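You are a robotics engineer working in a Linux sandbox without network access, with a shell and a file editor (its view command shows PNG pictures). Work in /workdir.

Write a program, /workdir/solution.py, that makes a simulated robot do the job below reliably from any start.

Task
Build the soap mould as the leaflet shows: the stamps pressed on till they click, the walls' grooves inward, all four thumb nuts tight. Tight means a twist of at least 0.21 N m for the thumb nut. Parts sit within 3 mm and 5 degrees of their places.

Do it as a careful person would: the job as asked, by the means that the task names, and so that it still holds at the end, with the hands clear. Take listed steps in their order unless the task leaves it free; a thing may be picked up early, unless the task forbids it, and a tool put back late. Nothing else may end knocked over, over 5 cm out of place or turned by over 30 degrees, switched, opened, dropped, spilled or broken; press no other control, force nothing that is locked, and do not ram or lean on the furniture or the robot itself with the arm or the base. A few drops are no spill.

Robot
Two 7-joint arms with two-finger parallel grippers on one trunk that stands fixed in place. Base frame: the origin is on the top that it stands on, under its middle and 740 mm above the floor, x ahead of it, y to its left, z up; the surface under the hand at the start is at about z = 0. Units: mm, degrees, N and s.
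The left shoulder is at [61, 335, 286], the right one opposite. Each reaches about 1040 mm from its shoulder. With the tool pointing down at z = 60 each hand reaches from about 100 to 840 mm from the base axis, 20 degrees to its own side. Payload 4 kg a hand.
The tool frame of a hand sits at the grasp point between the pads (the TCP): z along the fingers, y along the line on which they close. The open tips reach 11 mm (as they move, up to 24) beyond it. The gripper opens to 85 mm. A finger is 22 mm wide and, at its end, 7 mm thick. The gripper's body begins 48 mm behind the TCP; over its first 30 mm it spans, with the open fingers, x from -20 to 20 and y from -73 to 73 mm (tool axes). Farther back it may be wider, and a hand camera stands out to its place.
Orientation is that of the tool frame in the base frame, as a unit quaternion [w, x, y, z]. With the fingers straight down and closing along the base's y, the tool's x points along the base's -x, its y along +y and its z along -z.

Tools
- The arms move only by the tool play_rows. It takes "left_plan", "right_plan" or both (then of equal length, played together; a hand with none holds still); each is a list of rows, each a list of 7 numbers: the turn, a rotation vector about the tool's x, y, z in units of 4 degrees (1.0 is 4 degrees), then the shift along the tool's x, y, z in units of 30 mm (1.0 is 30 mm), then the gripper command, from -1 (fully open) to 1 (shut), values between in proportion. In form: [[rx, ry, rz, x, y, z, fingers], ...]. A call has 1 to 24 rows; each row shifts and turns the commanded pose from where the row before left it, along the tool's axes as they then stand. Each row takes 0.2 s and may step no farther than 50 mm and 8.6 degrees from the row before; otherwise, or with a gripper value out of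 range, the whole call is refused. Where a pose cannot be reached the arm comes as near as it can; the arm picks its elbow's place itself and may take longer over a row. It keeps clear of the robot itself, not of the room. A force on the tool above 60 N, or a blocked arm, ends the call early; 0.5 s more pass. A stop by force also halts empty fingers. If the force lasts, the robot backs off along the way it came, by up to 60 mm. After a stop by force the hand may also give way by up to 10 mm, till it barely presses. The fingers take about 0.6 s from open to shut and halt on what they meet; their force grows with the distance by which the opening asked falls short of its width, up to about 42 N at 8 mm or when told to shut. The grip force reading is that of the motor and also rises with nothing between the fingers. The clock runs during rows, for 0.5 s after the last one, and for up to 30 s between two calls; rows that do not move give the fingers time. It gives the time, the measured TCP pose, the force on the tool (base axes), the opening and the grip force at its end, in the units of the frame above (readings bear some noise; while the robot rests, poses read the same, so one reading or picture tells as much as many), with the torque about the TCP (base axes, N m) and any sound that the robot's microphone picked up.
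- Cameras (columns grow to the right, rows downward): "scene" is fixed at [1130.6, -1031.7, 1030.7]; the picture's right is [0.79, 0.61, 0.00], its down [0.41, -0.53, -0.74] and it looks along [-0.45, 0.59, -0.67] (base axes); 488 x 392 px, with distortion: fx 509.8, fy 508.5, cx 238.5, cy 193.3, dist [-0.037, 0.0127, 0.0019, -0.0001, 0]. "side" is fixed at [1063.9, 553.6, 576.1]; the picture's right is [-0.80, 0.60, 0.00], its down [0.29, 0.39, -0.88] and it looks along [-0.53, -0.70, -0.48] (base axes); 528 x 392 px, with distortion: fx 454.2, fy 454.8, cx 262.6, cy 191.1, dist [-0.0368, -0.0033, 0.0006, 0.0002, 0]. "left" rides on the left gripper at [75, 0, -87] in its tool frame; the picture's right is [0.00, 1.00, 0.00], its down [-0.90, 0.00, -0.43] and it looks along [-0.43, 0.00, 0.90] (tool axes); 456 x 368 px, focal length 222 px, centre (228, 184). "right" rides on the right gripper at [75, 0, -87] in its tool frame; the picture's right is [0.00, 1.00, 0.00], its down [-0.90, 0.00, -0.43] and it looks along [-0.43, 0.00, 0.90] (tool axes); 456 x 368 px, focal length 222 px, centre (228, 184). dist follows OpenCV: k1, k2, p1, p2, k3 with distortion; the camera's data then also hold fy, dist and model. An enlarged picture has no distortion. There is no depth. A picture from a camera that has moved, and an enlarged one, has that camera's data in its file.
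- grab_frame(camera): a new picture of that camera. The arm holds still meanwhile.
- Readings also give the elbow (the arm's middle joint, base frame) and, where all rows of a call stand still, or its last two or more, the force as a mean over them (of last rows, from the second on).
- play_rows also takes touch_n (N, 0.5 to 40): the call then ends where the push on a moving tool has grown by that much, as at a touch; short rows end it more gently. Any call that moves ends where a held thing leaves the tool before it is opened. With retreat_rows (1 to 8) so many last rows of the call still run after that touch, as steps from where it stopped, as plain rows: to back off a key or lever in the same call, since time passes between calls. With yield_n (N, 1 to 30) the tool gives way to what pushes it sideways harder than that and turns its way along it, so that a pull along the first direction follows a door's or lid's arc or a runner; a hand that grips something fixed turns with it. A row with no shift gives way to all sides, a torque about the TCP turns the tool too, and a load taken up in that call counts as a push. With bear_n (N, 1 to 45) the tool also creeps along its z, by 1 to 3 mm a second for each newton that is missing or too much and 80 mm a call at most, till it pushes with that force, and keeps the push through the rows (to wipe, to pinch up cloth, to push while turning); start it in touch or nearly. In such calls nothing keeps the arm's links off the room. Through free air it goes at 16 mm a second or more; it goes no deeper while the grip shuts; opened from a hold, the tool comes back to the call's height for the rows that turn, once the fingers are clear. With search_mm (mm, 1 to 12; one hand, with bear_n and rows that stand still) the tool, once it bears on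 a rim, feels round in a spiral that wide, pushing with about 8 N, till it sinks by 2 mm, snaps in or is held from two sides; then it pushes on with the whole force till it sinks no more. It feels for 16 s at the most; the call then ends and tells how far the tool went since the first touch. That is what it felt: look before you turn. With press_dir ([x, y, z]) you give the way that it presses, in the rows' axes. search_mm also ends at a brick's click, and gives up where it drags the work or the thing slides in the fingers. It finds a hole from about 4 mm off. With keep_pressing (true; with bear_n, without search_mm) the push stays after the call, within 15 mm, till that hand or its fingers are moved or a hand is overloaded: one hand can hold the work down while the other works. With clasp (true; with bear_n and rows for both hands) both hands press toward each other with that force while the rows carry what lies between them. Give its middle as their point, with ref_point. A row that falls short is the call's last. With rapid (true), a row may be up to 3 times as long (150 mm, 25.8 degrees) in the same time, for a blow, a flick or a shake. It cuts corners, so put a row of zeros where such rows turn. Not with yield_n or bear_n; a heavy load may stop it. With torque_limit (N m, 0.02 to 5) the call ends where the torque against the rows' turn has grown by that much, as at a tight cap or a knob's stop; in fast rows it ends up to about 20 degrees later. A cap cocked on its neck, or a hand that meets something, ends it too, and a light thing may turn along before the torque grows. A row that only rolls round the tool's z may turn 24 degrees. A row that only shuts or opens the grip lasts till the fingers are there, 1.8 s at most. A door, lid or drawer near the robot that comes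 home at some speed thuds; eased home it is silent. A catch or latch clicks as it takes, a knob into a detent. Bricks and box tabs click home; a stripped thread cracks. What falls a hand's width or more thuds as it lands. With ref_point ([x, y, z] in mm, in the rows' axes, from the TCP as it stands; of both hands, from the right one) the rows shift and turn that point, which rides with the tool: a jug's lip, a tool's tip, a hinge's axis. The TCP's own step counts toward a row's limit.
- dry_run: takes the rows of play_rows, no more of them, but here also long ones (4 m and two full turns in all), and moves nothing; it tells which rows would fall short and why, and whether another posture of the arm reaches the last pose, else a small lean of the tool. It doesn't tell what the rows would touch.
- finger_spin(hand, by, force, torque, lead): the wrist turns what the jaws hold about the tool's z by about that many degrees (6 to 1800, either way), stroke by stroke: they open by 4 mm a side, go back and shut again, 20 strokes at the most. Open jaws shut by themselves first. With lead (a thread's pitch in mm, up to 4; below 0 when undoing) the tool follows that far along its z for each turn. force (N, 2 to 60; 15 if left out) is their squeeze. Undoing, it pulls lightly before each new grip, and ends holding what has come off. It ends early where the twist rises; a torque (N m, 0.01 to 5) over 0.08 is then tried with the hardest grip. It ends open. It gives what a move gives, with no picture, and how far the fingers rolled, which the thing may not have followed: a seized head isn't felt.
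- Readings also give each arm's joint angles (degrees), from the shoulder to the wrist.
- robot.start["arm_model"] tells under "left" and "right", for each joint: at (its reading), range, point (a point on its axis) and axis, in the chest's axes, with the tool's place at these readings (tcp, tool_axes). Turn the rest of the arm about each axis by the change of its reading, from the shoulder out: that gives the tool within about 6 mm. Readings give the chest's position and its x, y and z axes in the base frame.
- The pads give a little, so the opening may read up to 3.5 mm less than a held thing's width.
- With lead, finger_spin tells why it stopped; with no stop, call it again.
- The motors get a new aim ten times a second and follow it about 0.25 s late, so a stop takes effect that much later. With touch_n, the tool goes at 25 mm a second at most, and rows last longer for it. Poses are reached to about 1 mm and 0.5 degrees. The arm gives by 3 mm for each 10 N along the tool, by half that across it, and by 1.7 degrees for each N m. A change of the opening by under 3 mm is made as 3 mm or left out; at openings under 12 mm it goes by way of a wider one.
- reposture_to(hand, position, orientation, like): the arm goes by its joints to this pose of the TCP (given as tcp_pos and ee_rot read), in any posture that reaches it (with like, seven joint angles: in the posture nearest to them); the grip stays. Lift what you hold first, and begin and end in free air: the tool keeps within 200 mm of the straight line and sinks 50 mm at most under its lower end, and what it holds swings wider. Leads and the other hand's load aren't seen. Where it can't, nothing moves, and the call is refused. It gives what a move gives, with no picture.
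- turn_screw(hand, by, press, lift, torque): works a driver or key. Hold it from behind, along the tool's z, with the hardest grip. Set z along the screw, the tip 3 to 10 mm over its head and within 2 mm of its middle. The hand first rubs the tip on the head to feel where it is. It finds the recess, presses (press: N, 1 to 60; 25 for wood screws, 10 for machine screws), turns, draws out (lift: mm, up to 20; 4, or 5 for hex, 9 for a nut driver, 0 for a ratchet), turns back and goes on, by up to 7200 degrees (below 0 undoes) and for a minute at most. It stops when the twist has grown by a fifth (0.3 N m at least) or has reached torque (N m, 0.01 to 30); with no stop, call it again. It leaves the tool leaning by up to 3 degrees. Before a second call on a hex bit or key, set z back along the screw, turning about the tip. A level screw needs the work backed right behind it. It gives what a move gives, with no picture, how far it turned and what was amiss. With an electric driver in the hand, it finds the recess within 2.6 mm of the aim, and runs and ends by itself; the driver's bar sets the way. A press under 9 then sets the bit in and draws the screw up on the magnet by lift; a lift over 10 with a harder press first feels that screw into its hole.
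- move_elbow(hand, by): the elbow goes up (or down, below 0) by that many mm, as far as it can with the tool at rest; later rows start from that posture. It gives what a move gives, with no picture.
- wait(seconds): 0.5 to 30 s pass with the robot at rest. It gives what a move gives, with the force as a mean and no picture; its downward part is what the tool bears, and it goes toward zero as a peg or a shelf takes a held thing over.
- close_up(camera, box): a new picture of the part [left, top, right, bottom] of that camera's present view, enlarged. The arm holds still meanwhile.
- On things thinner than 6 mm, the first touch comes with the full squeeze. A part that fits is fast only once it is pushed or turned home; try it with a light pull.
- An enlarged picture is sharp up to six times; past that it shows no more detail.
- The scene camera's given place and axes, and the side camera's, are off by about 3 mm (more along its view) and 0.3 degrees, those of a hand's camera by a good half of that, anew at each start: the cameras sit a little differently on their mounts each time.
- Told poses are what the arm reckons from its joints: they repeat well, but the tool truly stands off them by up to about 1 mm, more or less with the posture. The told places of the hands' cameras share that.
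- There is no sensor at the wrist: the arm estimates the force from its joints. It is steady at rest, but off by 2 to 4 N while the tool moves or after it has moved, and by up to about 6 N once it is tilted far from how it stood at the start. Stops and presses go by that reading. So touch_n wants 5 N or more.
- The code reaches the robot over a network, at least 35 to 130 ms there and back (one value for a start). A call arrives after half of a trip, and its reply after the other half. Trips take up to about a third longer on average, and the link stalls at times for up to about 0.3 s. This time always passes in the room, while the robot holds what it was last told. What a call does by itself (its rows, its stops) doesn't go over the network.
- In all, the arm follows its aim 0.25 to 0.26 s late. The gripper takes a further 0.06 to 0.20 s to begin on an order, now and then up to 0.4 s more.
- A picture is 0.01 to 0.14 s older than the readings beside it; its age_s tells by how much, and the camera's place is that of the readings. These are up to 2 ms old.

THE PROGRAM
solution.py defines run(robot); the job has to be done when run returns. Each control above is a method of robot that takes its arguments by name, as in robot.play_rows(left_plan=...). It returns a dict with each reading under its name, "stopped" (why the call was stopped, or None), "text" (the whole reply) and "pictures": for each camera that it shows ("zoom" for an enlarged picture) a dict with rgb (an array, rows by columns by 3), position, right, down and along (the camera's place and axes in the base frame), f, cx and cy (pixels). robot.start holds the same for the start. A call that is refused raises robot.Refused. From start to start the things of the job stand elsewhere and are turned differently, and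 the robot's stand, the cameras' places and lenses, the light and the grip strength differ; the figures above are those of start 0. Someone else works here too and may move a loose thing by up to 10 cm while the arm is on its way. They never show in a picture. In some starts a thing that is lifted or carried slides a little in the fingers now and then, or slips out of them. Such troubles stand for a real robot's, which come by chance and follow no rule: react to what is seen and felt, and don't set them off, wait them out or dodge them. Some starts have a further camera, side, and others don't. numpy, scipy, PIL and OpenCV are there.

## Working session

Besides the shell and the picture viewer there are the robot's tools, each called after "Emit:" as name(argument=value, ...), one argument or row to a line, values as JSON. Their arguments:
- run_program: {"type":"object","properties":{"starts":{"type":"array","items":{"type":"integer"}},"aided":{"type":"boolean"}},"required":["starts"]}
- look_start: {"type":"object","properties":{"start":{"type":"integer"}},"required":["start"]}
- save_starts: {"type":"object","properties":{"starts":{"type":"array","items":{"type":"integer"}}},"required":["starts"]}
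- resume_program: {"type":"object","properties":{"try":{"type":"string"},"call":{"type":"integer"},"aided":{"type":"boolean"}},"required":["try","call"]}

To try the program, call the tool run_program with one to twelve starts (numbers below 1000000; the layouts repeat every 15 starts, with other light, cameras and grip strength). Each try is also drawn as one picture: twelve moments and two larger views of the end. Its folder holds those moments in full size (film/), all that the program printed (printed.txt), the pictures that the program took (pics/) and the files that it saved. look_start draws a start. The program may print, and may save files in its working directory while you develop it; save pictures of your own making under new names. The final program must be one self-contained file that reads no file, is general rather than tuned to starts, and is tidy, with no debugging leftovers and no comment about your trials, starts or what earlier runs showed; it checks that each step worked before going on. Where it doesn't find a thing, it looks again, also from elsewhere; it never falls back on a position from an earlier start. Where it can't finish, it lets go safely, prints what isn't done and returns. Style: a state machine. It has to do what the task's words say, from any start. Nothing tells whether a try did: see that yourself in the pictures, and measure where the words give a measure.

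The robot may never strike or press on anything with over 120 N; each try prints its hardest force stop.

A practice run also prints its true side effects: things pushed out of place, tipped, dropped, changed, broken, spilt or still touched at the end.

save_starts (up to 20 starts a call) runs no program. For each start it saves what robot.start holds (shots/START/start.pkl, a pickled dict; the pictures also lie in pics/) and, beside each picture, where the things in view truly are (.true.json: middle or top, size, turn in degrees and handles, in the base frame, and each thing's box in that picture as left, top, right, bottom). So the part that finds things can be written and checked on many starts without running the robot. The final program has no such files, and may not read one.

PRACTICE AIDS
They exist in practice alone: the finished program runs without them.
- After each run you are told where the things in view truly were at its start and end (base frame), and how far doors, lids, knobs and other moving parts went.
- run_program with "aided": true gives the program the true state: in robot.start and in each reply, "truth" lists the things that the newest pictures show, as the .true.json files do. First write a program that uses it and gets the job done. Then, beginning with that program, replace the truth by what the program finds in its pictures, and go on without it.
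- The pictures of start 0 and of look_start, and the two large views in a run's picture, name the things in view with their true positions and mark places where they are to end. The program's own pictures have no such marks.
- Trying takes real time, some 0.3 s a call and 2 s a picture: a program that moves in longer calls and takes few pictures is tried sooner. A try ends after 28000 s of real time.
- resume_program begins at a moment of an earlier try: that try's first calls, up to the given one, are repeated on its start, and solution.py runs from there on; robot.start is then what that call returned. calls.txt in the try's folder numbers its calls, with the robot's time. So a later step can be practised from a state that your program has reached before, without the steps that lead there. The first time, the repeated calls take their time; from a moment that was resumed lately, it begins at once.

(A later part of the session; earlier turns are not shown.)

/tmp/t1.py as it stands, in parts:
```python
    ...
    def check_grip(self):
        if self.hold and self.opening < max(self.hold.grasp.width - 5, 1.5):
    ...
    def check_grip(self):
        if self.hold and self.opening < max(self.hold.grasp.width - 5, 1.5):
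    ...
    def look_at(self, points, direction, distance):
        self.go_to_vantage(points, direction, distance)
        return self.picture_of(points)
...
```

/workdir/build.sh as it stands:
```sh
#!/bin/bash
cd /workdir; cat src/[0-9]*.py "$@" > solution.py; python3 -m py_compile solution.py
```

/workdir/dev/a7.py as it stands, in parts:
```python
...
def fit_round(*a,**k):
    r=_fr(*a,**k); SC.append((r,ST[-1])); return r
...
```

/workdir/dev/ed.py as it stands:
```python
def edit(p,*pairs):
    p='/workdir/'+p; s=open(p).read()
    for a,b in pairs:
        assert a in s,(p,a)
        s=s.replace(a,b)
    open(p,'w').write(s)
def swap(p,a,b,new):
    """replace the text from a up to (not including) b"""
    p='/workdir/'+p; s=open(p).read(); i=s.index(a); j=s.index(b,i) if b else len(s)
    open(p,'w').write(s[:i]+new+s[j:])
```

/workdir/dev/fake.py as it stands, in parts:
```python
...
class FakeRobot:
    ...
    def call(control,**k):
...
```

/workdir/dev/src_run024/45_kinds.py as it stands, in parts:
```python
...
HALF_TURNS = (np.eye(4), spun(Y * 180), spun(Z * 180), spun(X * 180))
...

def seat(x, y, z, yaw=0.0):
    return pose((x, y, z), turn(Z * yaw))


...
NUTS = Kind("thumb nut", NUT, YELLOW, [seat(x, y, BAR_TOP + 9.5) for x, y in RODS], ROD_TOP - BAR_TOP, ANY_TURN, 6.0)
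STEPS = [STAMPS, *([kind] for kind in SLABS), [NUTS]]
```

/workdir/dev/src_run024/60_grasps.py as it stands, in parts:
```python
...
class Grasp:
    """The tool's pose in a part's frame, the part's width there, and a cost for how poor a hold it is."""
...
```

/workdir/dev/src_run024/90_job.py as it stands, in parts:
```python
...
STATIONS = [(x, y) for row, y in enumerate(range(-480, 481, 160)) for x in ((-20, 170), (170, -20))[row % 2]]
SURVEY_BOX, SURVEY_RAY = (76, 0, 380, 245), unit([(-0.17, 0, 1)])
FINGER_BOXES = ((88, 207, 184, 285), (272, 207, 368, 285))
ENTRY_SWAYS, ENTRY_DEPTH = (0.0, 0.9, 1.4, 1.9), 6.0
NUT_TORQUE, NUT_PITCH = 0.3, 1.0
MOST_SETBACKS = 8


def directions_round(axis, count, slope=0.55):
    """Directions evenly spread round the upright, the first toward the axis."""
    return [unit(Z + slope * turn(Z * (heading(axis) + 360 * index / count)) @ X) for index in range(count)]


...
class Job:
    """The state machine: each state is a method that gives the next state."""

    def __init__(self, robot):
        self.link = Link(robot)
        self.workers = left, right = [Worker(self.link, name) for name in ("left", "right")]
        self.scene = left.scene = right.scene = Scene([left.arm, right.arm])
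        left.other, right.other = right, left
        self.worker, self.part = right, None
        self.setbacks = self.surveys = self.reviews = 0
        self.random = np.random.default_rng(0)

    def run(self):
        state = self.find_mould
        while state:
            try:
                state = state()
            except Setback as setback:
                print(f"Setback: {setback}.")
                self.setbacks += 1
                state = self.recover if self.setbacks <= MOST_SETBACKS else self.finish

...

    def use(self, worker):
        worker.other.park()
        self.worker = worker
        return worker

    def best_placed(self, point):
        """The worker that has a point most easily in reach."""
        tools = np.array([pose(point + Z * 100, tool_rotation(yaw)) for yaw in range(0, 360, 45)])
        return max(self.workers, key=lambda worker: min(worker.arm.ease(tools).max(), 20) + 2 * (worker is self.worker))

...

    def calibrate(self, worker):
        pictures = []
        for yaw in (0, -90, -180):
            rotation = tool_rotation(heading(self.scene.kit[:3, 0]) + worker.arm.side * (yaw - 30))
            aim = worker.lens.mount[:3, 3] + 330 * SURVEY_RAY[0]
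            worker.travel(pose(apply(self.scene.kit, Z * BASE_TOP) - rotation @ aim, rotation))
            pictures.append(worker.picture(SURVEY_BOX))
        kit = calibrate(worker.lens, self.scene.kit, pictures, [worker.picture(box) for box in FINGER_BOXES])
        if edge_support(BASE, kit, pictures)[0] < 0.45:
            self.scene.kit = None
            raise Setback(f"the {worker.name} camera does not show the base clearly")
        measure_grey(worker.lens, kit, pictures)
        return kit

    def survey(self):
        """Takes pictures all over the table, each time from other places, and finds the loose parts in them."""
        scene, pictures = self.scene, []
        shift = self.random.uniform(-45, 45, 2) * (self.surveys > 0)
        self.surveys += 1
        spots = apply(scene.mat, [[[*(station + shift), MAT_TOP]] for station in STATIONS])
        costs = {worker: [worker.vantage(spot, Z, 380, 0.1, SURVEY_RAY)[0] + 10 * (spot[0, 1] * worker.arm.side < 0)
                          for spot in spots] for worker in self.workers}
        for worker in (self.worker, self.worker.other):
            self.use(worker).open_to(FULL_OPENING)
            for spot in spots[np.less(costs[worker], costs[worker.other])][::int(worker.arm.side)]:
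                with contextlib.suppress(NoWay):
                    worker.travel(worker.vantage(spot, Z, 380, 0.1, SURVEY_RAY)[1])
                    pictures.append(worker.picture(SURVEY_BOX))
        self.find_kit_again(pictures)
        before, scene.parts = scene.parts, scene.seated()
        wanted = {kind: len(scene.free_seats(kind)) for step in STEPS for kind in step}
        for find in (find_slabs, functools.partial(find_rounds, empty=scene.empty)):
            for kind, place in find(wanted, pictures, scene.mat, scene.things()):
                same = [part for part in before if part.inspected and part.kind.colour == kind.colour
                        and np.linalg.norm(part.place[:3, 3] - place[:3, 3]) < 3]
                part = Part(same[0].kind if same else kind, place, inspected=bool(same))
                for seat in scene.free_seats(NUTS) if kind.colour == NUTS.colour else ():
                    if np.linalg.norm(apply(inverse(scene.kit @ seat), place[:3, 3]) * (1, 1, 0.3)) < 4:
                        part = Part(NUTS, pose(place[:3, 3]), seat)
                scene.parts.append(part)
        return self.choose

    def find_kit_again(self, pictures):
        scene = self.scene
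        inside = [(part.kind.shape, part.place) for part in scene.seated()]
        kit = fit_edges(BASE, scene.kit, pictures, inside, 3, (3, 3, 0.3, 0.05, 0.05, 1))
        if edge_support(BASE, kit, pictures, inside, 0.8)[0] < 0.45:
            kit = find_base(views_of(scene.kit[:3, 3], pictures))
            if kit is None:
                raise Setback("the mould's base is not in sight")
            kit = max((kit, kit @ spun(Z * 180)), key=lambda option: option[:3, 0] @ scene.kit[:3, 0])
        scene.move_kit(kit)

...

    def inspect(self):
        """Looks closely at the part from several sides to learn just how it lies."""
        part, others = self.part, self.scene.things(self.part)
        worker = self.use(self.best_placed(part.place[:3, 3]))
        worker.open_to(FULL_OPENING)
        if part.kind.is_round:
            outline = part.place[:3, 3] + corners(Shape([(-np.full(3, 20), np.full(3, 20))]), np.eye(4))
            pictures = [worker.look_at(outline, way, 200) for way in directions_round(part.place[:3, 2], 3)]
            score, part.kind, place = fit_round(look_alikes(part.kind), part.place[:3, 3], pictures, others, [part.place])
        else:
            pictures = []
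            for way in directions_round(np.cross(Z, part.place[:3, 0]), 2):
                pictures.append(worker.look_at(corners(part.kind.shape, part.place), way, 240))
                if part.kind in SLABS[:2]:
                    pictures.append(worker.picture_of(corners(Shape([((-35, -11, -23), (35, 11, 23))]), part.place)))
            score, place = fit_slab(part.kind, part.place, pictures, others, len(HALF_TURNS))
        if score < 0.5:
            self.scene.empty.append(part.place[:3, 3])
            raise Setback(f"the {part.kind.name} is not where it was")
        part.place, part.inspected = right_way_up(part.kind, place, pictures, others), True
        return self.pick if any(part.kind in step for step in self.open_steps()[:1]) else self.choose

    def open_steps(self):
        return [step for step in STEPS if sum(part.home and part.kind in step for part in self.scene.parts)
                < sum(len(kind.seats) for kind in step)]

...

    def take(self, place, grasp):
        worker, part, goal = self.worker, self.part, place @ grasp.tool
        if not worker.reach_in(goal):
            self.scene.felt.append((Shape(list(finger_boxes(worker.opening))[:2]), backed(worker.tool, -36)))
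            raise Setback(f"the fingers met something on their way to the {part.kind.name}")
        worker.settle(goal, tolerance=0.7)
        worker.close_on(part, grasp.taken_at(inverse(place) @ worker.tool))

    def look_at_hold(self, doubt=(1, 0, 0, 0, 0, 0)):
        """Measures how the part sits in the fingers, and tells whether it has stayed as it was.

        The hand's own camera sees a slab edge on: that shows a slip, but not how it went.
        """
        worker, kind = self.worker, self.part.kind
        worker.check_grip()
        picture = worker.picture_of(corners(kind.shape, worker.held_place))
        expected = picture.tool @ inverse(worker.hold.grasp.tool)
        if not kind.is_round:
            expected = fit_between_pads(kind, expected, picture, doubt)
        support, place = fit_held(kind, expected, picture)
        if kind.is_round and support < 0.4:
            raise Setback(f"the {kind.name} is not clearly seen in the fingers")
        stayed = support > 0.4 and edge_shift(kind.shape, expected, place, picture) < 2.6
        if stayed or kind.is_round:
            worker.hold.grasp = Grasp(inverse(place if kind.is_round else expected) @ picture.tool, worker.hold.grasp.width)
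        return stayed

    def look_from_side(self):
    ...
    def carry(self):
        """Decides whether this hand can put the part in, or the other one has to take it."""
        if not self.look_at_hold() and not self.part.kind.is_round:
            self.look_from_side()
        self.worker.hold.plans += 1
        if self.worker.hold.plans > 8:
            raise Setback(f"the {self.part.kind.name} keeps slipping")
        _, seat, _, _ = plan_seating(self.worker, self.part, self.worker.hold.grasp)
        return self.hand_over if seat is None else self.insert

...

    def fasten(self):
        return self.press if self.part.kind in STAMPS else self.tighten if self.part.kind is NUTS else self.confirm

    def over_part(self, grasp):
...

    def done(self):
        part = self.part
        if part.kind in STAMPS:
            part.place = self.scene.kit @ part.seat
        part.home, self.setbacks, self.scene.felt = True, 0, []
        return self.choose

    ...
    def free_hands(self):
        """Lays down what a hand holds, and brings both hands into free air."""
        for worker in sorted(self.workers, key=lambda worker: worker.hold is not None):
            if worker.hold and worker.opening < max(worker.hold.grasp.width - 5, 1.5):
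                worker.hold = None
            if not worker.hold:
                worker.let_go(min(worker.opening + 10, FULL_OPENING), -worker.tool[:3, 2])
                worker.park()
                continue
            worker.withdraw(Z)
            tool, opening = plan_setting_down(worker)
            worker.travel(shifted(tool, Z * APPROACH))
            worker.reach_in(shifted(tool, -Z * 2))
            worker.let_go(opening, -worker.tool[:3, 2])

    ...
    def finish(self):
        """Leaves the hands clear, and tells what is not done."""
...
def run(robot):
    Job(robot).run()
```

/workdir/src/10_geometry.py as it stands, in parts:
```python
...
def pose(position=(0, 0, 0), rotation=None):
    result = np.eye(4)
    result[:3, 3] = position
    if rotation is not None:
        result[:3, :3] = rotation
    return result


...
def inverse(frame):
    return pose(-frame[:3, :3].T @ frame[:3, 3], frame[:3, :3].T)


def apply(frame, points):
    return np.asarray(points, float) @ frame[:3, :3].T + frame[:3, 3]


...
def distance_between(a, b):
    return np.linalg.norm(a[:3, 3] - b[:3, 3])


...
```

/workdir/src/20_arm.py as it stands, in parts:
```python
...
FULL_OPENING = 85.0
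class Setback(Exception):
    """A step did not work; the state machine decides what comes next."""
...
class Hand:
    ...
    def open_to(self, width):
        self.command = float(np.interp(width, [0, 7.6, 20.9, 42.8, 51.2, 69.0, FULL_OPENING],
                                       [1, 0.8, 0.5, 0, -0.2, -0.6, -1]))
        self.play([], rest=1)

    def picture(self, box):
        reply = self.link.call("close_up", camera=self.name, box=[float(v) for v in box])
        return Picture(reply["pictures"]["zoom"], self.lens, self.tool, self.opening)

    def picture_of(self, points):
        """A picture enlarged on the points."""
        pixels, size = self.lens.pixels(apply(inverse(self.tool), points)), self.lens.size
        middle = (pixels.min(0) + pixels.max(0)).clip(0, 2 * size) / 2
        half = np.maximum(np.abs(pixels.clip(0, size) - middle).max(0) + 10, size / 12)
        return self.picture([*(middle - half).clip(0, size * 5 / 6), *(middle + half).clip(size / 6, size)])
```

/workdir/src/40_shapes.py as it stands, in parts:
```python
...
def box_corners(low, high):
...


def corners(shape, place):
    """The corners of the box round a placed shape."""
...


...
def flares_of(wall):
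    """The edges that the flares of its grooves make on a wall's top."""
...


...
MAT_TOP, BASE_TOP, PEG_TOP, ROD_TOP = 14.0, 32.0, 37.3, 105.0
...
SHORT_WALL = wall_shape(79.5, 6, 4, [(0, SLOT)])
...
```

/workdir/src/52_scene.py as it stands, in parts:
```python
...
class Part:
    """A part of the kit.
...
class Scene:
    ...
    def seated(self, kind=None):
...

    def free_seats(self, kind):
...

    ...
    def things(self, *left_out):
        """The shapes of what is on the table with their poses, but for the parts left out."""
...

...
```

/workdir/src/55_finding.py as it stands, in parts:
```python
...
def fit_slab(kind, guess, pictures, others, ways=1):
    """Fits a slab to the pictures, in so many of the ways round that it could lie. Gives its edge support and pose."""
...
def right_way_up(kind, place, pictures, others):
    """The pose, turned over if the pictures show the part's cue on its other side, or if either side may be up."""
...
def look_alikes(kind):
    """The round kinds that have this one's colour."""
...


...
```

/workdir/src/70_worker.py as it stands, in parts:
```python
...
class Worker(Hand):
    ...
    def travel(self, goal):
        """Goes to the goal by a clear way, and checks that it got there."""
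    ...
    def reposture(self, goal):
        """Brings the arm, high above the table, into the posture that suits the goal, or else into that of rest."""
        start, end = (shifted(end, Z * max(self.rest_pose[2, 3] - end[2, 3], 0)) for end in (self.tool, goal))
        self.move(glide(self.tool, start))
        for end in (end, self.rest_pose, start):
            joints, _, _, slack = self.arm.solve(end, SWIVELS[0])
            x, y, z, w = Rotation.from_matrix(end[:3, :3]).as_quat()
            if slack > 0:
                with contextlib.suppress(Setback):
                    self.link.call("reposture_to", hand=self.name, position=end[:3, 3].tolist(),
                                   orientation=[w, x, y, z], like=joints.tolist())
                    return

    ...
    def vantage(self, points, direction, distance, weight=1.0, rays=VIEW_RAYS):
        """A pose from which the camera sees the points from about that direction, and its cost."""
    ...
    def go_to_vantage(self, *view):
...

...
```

```bash
cd /workdir; diff -rq src dev/src_run024; ./build.sh; awk 'length>120{print FILENAME": "FNR": "length": "$0}' src/*.py; grep -n "\.obstacles(" src/*.py
```

```text
Files src/00_head.py and dev/src_run024/00_head.py differ
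Files src/10_geometry.py and dev/src_run024/10_geometry.py differ
Files src/20_arm.py and dev/src_run024/20_arm.py differ
Files src/30_picture.py and dev/src_run024/30_picture.py differ
Files src/40_shapes.py and dev/src_run024/40_shapes.py differ
Files src/50_fitting.py and dev/src_run024/50_fitting.py differ
Files src/52_scene.py and dev/src_run024/52_scene.py differ
Files src/55_finding.py and dev/src_run024/55_finding.py differ
Files src/70_worker.py and dev/src_run024/70_worker.py differ
Files src/80_planning.py and dev/src_run024/80_planning.py differ
src/90_job.py: 157: 122:             score, part.kind, place = fit_round(look_alikes(part.kind), part.place[:3, 3], pictures, others, [part.place])
src/90_job.py: 224: 124:             worker.hold.grasp = Grasp(inverse(place if kind.is_round else expected) @ picture.tool, worker.hold.grasp.width)
src/90_job.py: 402: 121:             reply = self.link.call("finger_spin", hand=worker.name, by=1800, force=30, torque=NUT_TORQUE, lead=NUT_PITCH)
src/70_worker.py:35:        things = [*self.scene.obstacles(*held), (gripper_shape(round(self.other.opening)), self.other.tool)]
src/70_worker.py:54:        obstacles, points = self.obstacles(), apply_each(tools, gripper_shape(round(self.opening)).skin(12.0))
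src/80_planning.py:32:    obstacles, openings = worker.scene.obstacles(part), {}
src/80_planning.py:56:    shape, obstacles = part.kind.shape, worker.scene.obstacles(part)
src/80_planning.py:112:    obstacles = workers[0].scene.obstacles(part)
src/80_planning.py:151:    obstacles = giver.scene.obstacles(part)
```

```bash
cd /workdir; cat > /tmp/t2.py <<'E'
from dev.ed import *
P='src/90_job.py'
edit(P,
('''    """The state machine: each state is a method that gives the next state."""
''','''    """The state machine: each state is a method that gives the next state.

    find_mould -> survey -> choose -> inspect -> pick -> carry -> insert -> fasten -> done -> choose
    carry goes by way of hand_over where a part has to be turned; after a slip, hand_over and insert go back to it.
    fasten is press for a stamp, confirm for a slab, and tighten and confirm for a nut.
    With all parts home: choose -> review -> finish.
    A Setback leads from any state to recover and a new survey, and too many in a row lead to finish.
    """
'''),
('''    def run(self):
        state = self.find_mould
        while state:
            try:
                state = state()
            except Setback as setback:
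''','''    def run(self):
        """Steps through the states. A ValueError is a fit or a plan that had nothing to go on."""
        state = self.find_mould
        while state:
            try:
                state = state()
            except (Setback, ValueError) as setback:
'''),
('''    def use(self, worker):
''','''    def use(self, worker):
        """Makes this the working hand, with the other one out of its way."""
'''),
('''    def calibrate(self, worker):
''','''    def calibrate(self, worker):
        """Calibrates a hand's camera on three views of the base, and gives the kit frame as it sees it."""
'''),
('''                    worker.travel(worker.vantage(spot, Z, 380, 0.1, SURVEY_RAY)[1])
''','''                    worker.go_to_vantage(spot, *SURVEY_VIEW)
'''),
('''worker.vantage(spot, Z, 380, 0.1, SURVEY_RAY)[0]''','''worker.vantage(spot, *SURVEY_VIEW)[0]'''),
('''FINGER_BOXES = ''','''SURVEY_VIEW = Z, 380, 0.1, SURVEY_RAY
FINGER_BOXES = '''),
('''    def find_kit_again(self, pictures):
''','''    def find_kit_again(self, pictures):
        """Measures the base anew, and searches for it if it has been moved."""
'''),
('''    def take(self, place, grasp):
''','''    def take(self, place, grasp):
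        """Reaches in and grips the part that is at this place."""
'''),
('''        if stayed or kind.is_round:
            worker.hold.grasp = Grasp(inverse(place if kind.is_round else expected) @ picture.tool, worker.hold.grasp.width)
''','''        if stayed or kind.is_round:
            place = place if kind.is_round else expected
            worker.hold.grasp = Grasp(inverse(place) @ picture.tool, worker.hold.grasp.width)
'''),
('''            reply = self.link.call("finger_spin", hand=worker.name, by=1800, force=30, torque=NUT_TORQUE, lead=NUT_PITCH)
''','''            reply = self.link.call("finger_spin", hand=worker.name, by=1800, force=30,
                                   torque=NUT_TORQUE, lead=NUT_PITCH)
'''),
('''    def done(self):
''','''    def done(self):
        """Books the part as home."""
'''),
('''    def open_steps(self):
''','''    def open_steps(self):
        """The steps of the leaflet that are not done."""
'''),
('''    def fasten(self):
''','''    def fasten(self):
        """Decides what a part that is on its seat needs yet."""
'''),
('''            if worker.hold and worker.opening < max(worker.hold.grasp.width - 5, 1.5):
                worker.hold = None
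''','''            with contextlib.suppress(Setback):
                worker.check_grip()
'''),
('''        if self.worker.hold.plans > 8:''','''        if self.worker.hold.plans > MOST_PLANS:'''),
('''MOST_SETBACKS = 8
''','''MOST_SETBACKS, MOST_PLANS = 8, 8
'''))
swap(P,'    def survey(self):','    def find_kit_again','''    def survey(self):
        """Finds the base and all loose parts anew."""
        scene, pictures = self.scene, self.table_pictures()
        self.find_kit_again(pictures)
        before, scene.parts = scene.parts, scene.seated()
        wanted = {kind: len(scene.free_seats(kind)) for step in STEPS for kind in step}
        for find in (find_slabs, functools.partial(find_rounds, empty=scene.empty)):
            for kind, place in find(wanted, pictures, scene.mat, scene.things()):
                scene.parts.append(self.identify(kind, place, before))
        return self.choose

    def table_pictures(self):
        """Takes pictures all over the table, each time from other places."""
        shift = self.random.uniform(-45, 45, 2) * (self.surveys > 0)
        self.surveys += 1
        spots, pictures = apply(self.scene.mat, [[[*(station + shift), MAT_TOP]] for station in STATIONS]), []
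        costs = {worker: [worker.vantage(spot, *SURVEY_VIEW)[0] + 10 * (spot[0, 1] * worker.arm.side < 0)
                          for spot in spots] for worker in self.workers}
        for worker in (self.worker, self.worker.other):
            self.use(worker).open_to(FULL_OPENING)
            for spot in spots[np.less(costs[worker], costs[worker.other])][::int(worker.arm.side)]:
                with contextlib.suppress(NoWay):
                    worker.go_to_vantage(spot, *SURVEY_VIEW)
                    pictures.append(worker.picture(SURVEY_BOX))
        return pictures

    def identify(self, kind, place, before):
        """The part for a find. What sits on a rod is a nut, and a close look tells kinds apart better than a survey."""
        for seat in self.scene.free_seats(NUTS) if kind.colour == NUTS.colour else ():
            if np.linalg.norm(apply(inverse(self.scene.kit @ seat), place[:3, 3]) * (1, 1, 0.3)) < 4:
                return Part(NUTS, pose(place[:3, 3]), seat)
        for part in before:
            if part.inspected and part.kind.colour == kind.colour and distance_between(part.place, place) < 3:
                return Part(part.kind, place, inspected=True)
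        return Part(kind, place)

''')
swap(P,'    def inspect(self):','    def open_steps','''    def inspect(self):
        """Looks closely at the part from several sides to learn just how it lies."""
        part, place, others = self.part, self.part.place, self.scene.things(self.part)
        worker = self.use(self.best_placed(place[:3, 3]))
        worker.open_to(FULL_OPENING)
        if part.kind.is_round:
            outline = place[:3, 3] + box_corners((-20, -20, -20), (20, 20, 20))
            pictures = [worker.look_at(outline, way, 200) for way in directions_round(place[:3, 2], 3)]
            score, part.kind, place = fit_round(look_alikes(part.kind), place[:3, 3], pictures, others, [place])
        else:
            pictures = []
            for way in directions_round(np.cross(Z, place[:3, 0]), 2):
                pictures.append(worker.look_at(corners(part.kind.shape, place), way, 240))
                if part.kind.cue:
                    pictures.append(worker.picture_of(apply(place, box_corners((-35, -11, -23), (35, 11, 23)))))
            score, place = fit_slab(part.kind, place, pictures, others, len(HALF_TURNS))
        if score < 0.5:
            self.scene.empty.append(part.place[:3, 3])
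            raise Setback(f"the {part.kind.name} is not where it was")
        part.place, part.inspected = right_way_up(part.kind, place, pictures, others), True
        return self.pick if part.kind in self.open_steps()[0] else self.choose

''')
edit('src/45_kinds.py',('def seat(x, y, z, yaw=0.0):','def seat_at(x, y, z, yaw=0.0):'),('[seat(','[seat_at('),(' seat(',' seat_at('))
E
python3 /tmp/t2.py; ./build.sh; awk 'length>120{print FILENAME": "FNR": "length": "$0}' src/*.py; python3 dev/unused.py; sed -n 1,200p dev/a7.py; cat dev/fake.py
```

```text
src/45_kinds.py: 49: 121:               [seat_at(0, 88, BASE_TOP + 22.5, 180), seat_at(0, -88, BASE_TOP + 22.5)], 45.0, cue=flares_of(SHORT_WALL)),
no doc: ['pose', 'slab_grasps', 'call', '__init__', '__init__', '__init__', '__init__', '__init__', 'refined', 'go_to_vantage', 'onward_cost', 'surcharge', 'surcharge', '__init__']
long: [('round_spots', 35), ('plan_pick', 36), ('solve', 29), ('hand_over', 30)]
"""a7.py HALF [starts]: find_rounds on all saved surveys"""
exec(open('/workdir/dev/nuts.py').read())
_fr=fit_round; _rs=round_spots; SC=[]; ST=[]
def fit_round(*a,**k):
    r=_fr(*a,**k); SC.append((r,ST[-1])); return r
def round_spots(*a):
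    for s,p in _rs(*a): ST.append(s); yield s,p
if os.environ.get("HARD"): ALL=[x for x in ALL if x[0] in (15,26,31,41,49,50,51,54,40,38)]
ALL+=[(51,f'/workdir/runs/023_start51/p{n}_survey.pkl') for n in (204,206)]
only=[int(a) for a in sys.argv[2:]]
for s,f in [x for x in ALL if not only or x[0] in only][int(sys.argv[1])::2]:
    d=with_slabs(f); mat=d['mat']; t0=time.time(); SC.clear()
    R=find_rounds(d['wanted'],d['pictures'],mat,d['known'],[]); L=[apply(inverse(mat),T[:3,3]) for _,T in R]
    refs=[(n,p) for n,p,_ in REF[s%15] if n[0]=='t' or d['wanted'][STAMPS[0]]]
    bad=[(k.name[:5],p.round().tolist()) for (k,T),p in zip(R,L) if not any(np.linalg.norm(p-q)<7 and (n[0]==k.name[0] or {n[0],k.name[0]}=={'t','h'}) for n,q in refs)]
    miss=[(n[0],q.round().tolist()) for n,q in refs if not any(np.linalg.norm(p-q)<7 for p in L)] if len(refs)==sum(v for k,v in d['wanted'].items() if k.is_round) else len(R)
    isf=lambda r:min(np.linalg.norm(apply(inverse(mat),r[2][:3,3])-q) for _,q in refs)>14
    fa=max([(r[0]+2*st,r[0]) for r,st in SC if isf(r) and r[0]>0.22],default=(0,0)); tr=min([(r[0]+2*st,r[0]) for r,st in SC if not isf(r) and any(r[2] is T for _,T in R)],default=(0,0))
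    print(f[14:-11].replace('_start',' '),bad or '',miss or '','true %.2f %.2f false %.2f %.2f'%(*tr,*fa),round(time.time()-t0))
exec(open('/workdir/dev/ev1.py').read())
class FakeRobot:
    class Refused(Exception): pass
    def __init__(s,layout): s.start=load(f'/workdir/shots/{layout}/start.pkl')
def put(w,T):
    x,y,z,q=Rotation.from_matrix(T[:3,:3]).as_quat(); j,e,_,_=w.arm.solve(T,20)
    w.link.readings.update({f'{w.name}_tcp_pos':T[:3,3],f'{w.name}_ee_rot':[q,x,y,z],f'{w.name}_joint angles':j,f'{w.name}_elbow':e})
def fake(s,parts=True):
    job=Job(FakeRobot(s%15)); d=load(glob.glob(f'/workdir/runs/020_start{s}/p*_survey.pkl')[0])
    job.scene.mat=job.scene.kit=d['mat']
    if parts: job.scene.parts=[Part(KINDS[k],T) for k,T in load(f'/workdir/dev/found_020_{s}.pkl')]
    for w in job.workers: put(w,w.rest_pose)
    return job
def mock(job):
    W={w.name:w for w in job.workers}
    def call(control,**k):
        if control=='play_rows':
            for n,w in W.items():
                T=w.tool
                for r in k.get(n+'_plan',[]): T=nudged(T,np.r_[np.array(r[3:6])*30,np.array(r[:3])*4])
                if n+'_plan' in k: put(w,T)
            return dict(stopped=None,text='')
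        if control=='close_up':
            w=W[k['camera']]; C=w.tool@w.lens.mount; b=k['box']; z=min(456/(b[2]-b[0]),368/(b[3]-b[1]))
            return dict(pictures=dict(zoom=dict(position=C[:3,3],right=C[:3,0],down=C[:3,1],along=C[:3,2],f=222*z,cx=(228-b[0])*z,cy=(184-b[1])*z,rgb=np.random.randint(0,255,(int((b[3]-b[1])*z),int((b[2]-b[0])*z),3)).astype(np.uint8))))
        print('call',control); return dict(stopped=None,text='')
    job.link.call=call
```

```bash
cd /workdir; python3 - <<'E'
from dev.ed import *
edit('src/45_kinds.py',('''seat_at(0, -88, BASE_TOP + 22.5)], 45.0, cue=flares_of(SHORT_WALL)),''','''seat_at(0, -88, BASE_TOP + 22.5)], 45.0,
              cue=flares_of(SHORT_WALL)),'''))
E
./build.sh; cat dev/nuts.py | head -30; (timeout 550 python3 -u dev/a7.py 0 > /tmp/a0.txt 2>&1 &  timeout 550 python3 -u dev/a7.py 1 > /tmp/a1.txt 2>&1; wait); cat /tmp/a0.txt /tmp/a1.txt | grep -v "[0-9]   true" | cut -c1-220; cat /tmp/a0.txt /tmp/a1.txt | wc -l
```

```text
"""first surveys of runs 020/022/023 with reference places of the round parts (mat frame) by layout"""
exec(open('/workdir/dev/env.py').read())
import re,os
def first_surveys(): 
    return [(int(re.search(r'start(\d+)',f).group(1)),f) for f in sorted(glob.glob('/workdir/runs/02[0-9]_start*/p001_survey.pkl'))]
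def logged():
    R={}
    for f in glob.glob('/workdir/runs/02[0-9]_start*/log.txt'):
        s=int(re.search(r'start(\d+)',f).group(1)); L=[l for l in open(f) if 'found' in l]
        if len(L)<2 or 'of 10' not in L[1]: continue
        for n,v in re.findall(r'(thumb n|honey s|mint st|lavende) \[([^\]]*)\]',L[1]): R.setdefault(s%15,[]).append((n,np.array(v.split(),float)))
    out={}
    for lay,items in R.items():
        groups=[]
        for n,p in items:
            g=[g for g in groups if np.linalg.norm(g[0][1]-p)<10]
            (g[0].append((n,p)) if g else groups.append([(n,p)]))
        out[lay]=[(max(set(n for n,_ in g),key=[n for n,_ in g].count),np.mean([p for _,p in g],0),len(g)) for g in groups]
    return out
REF=logged()
REF[6]=[r for r in REF[6] if abs(r[1][1]-211)>3]+[('thumb n',np.array(p,float),1) for p in((118,224,23),(141,324,23))]
REF[11]=[r for r in REF[11] if r[2]>1 or r[1][1]>200]
def with_slabs(f):
    d=undump(f); known=[tuple(x) for x in d['known']]
    if not any(s is RACKS for s,_ in known): known.insert(2,(RACKS,d['mat']))
    d['wanted']={k:v for k,v in d['wanted']}; c=f.replace('_survey.pkl','_slabs.pk')
    if not os.path.exists(c): pickle.dump([(k.name,T) for k,T in find_slabs(d['wanted'],d['pictures'],d['mat'],known)],open(c,'wb'))
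    d['known']=known+[(KINDS[k].shape,T) for k,T in load(c)]; return d
LATER=[(int(k.split('start')[1][:2]),f'/workdir/runs/{k}_survey.pkl') for k in '022_start31/p152 022_start31/p170 022_start31/p189 022_start38/p149 022_start38/p182 022_start40/p172 022_start40/p202 022_start41/p132 022_start41/p173 022_start41/p214 023_start51/p139 023_start51/p143 023_start53/p156 023_start53/p162'.split()]
ALL=[x for x in first_surveys() if '021_' not in x[1]]+LATER
020 24/p001  10 true 1.39 0.77 false 0.00 0.00 29
020 26/p001 [('thumb', [226.0, 202.0, 21.0])] [('t', [230.0, 206.0, 16.0])] true 1.04 0.42 false 0.00 0.00 39
022 39/p001  10 true 1.10 0.63 false 0.00 0.00 26
23
```

```bash
cd /workdir; (timeout 300 python3 -u dev/a7.py 0 66 69 > /tmp/a0.txt 2>&1 &  timeout 300 python3 -u dev/a7.py 1 66 69 > /tmp/a1.txt 2>&1; wait); cat /tmp/a0.txt /tmp/a1.txt | cut -c1-260; grep -c "open(\|pickle\|json" solution.py; grep -n "open(" solution.py; tail -5 solution.py
```

```text
024 66/p001  10 true 1.22 0.65 false 0.00 0.00 39
024 69/p001  9 true 1.23 0.53 false 0.66 0.36 123
0
            print("The mould is built.")


def run(robot):
    Job(robot).run()
```

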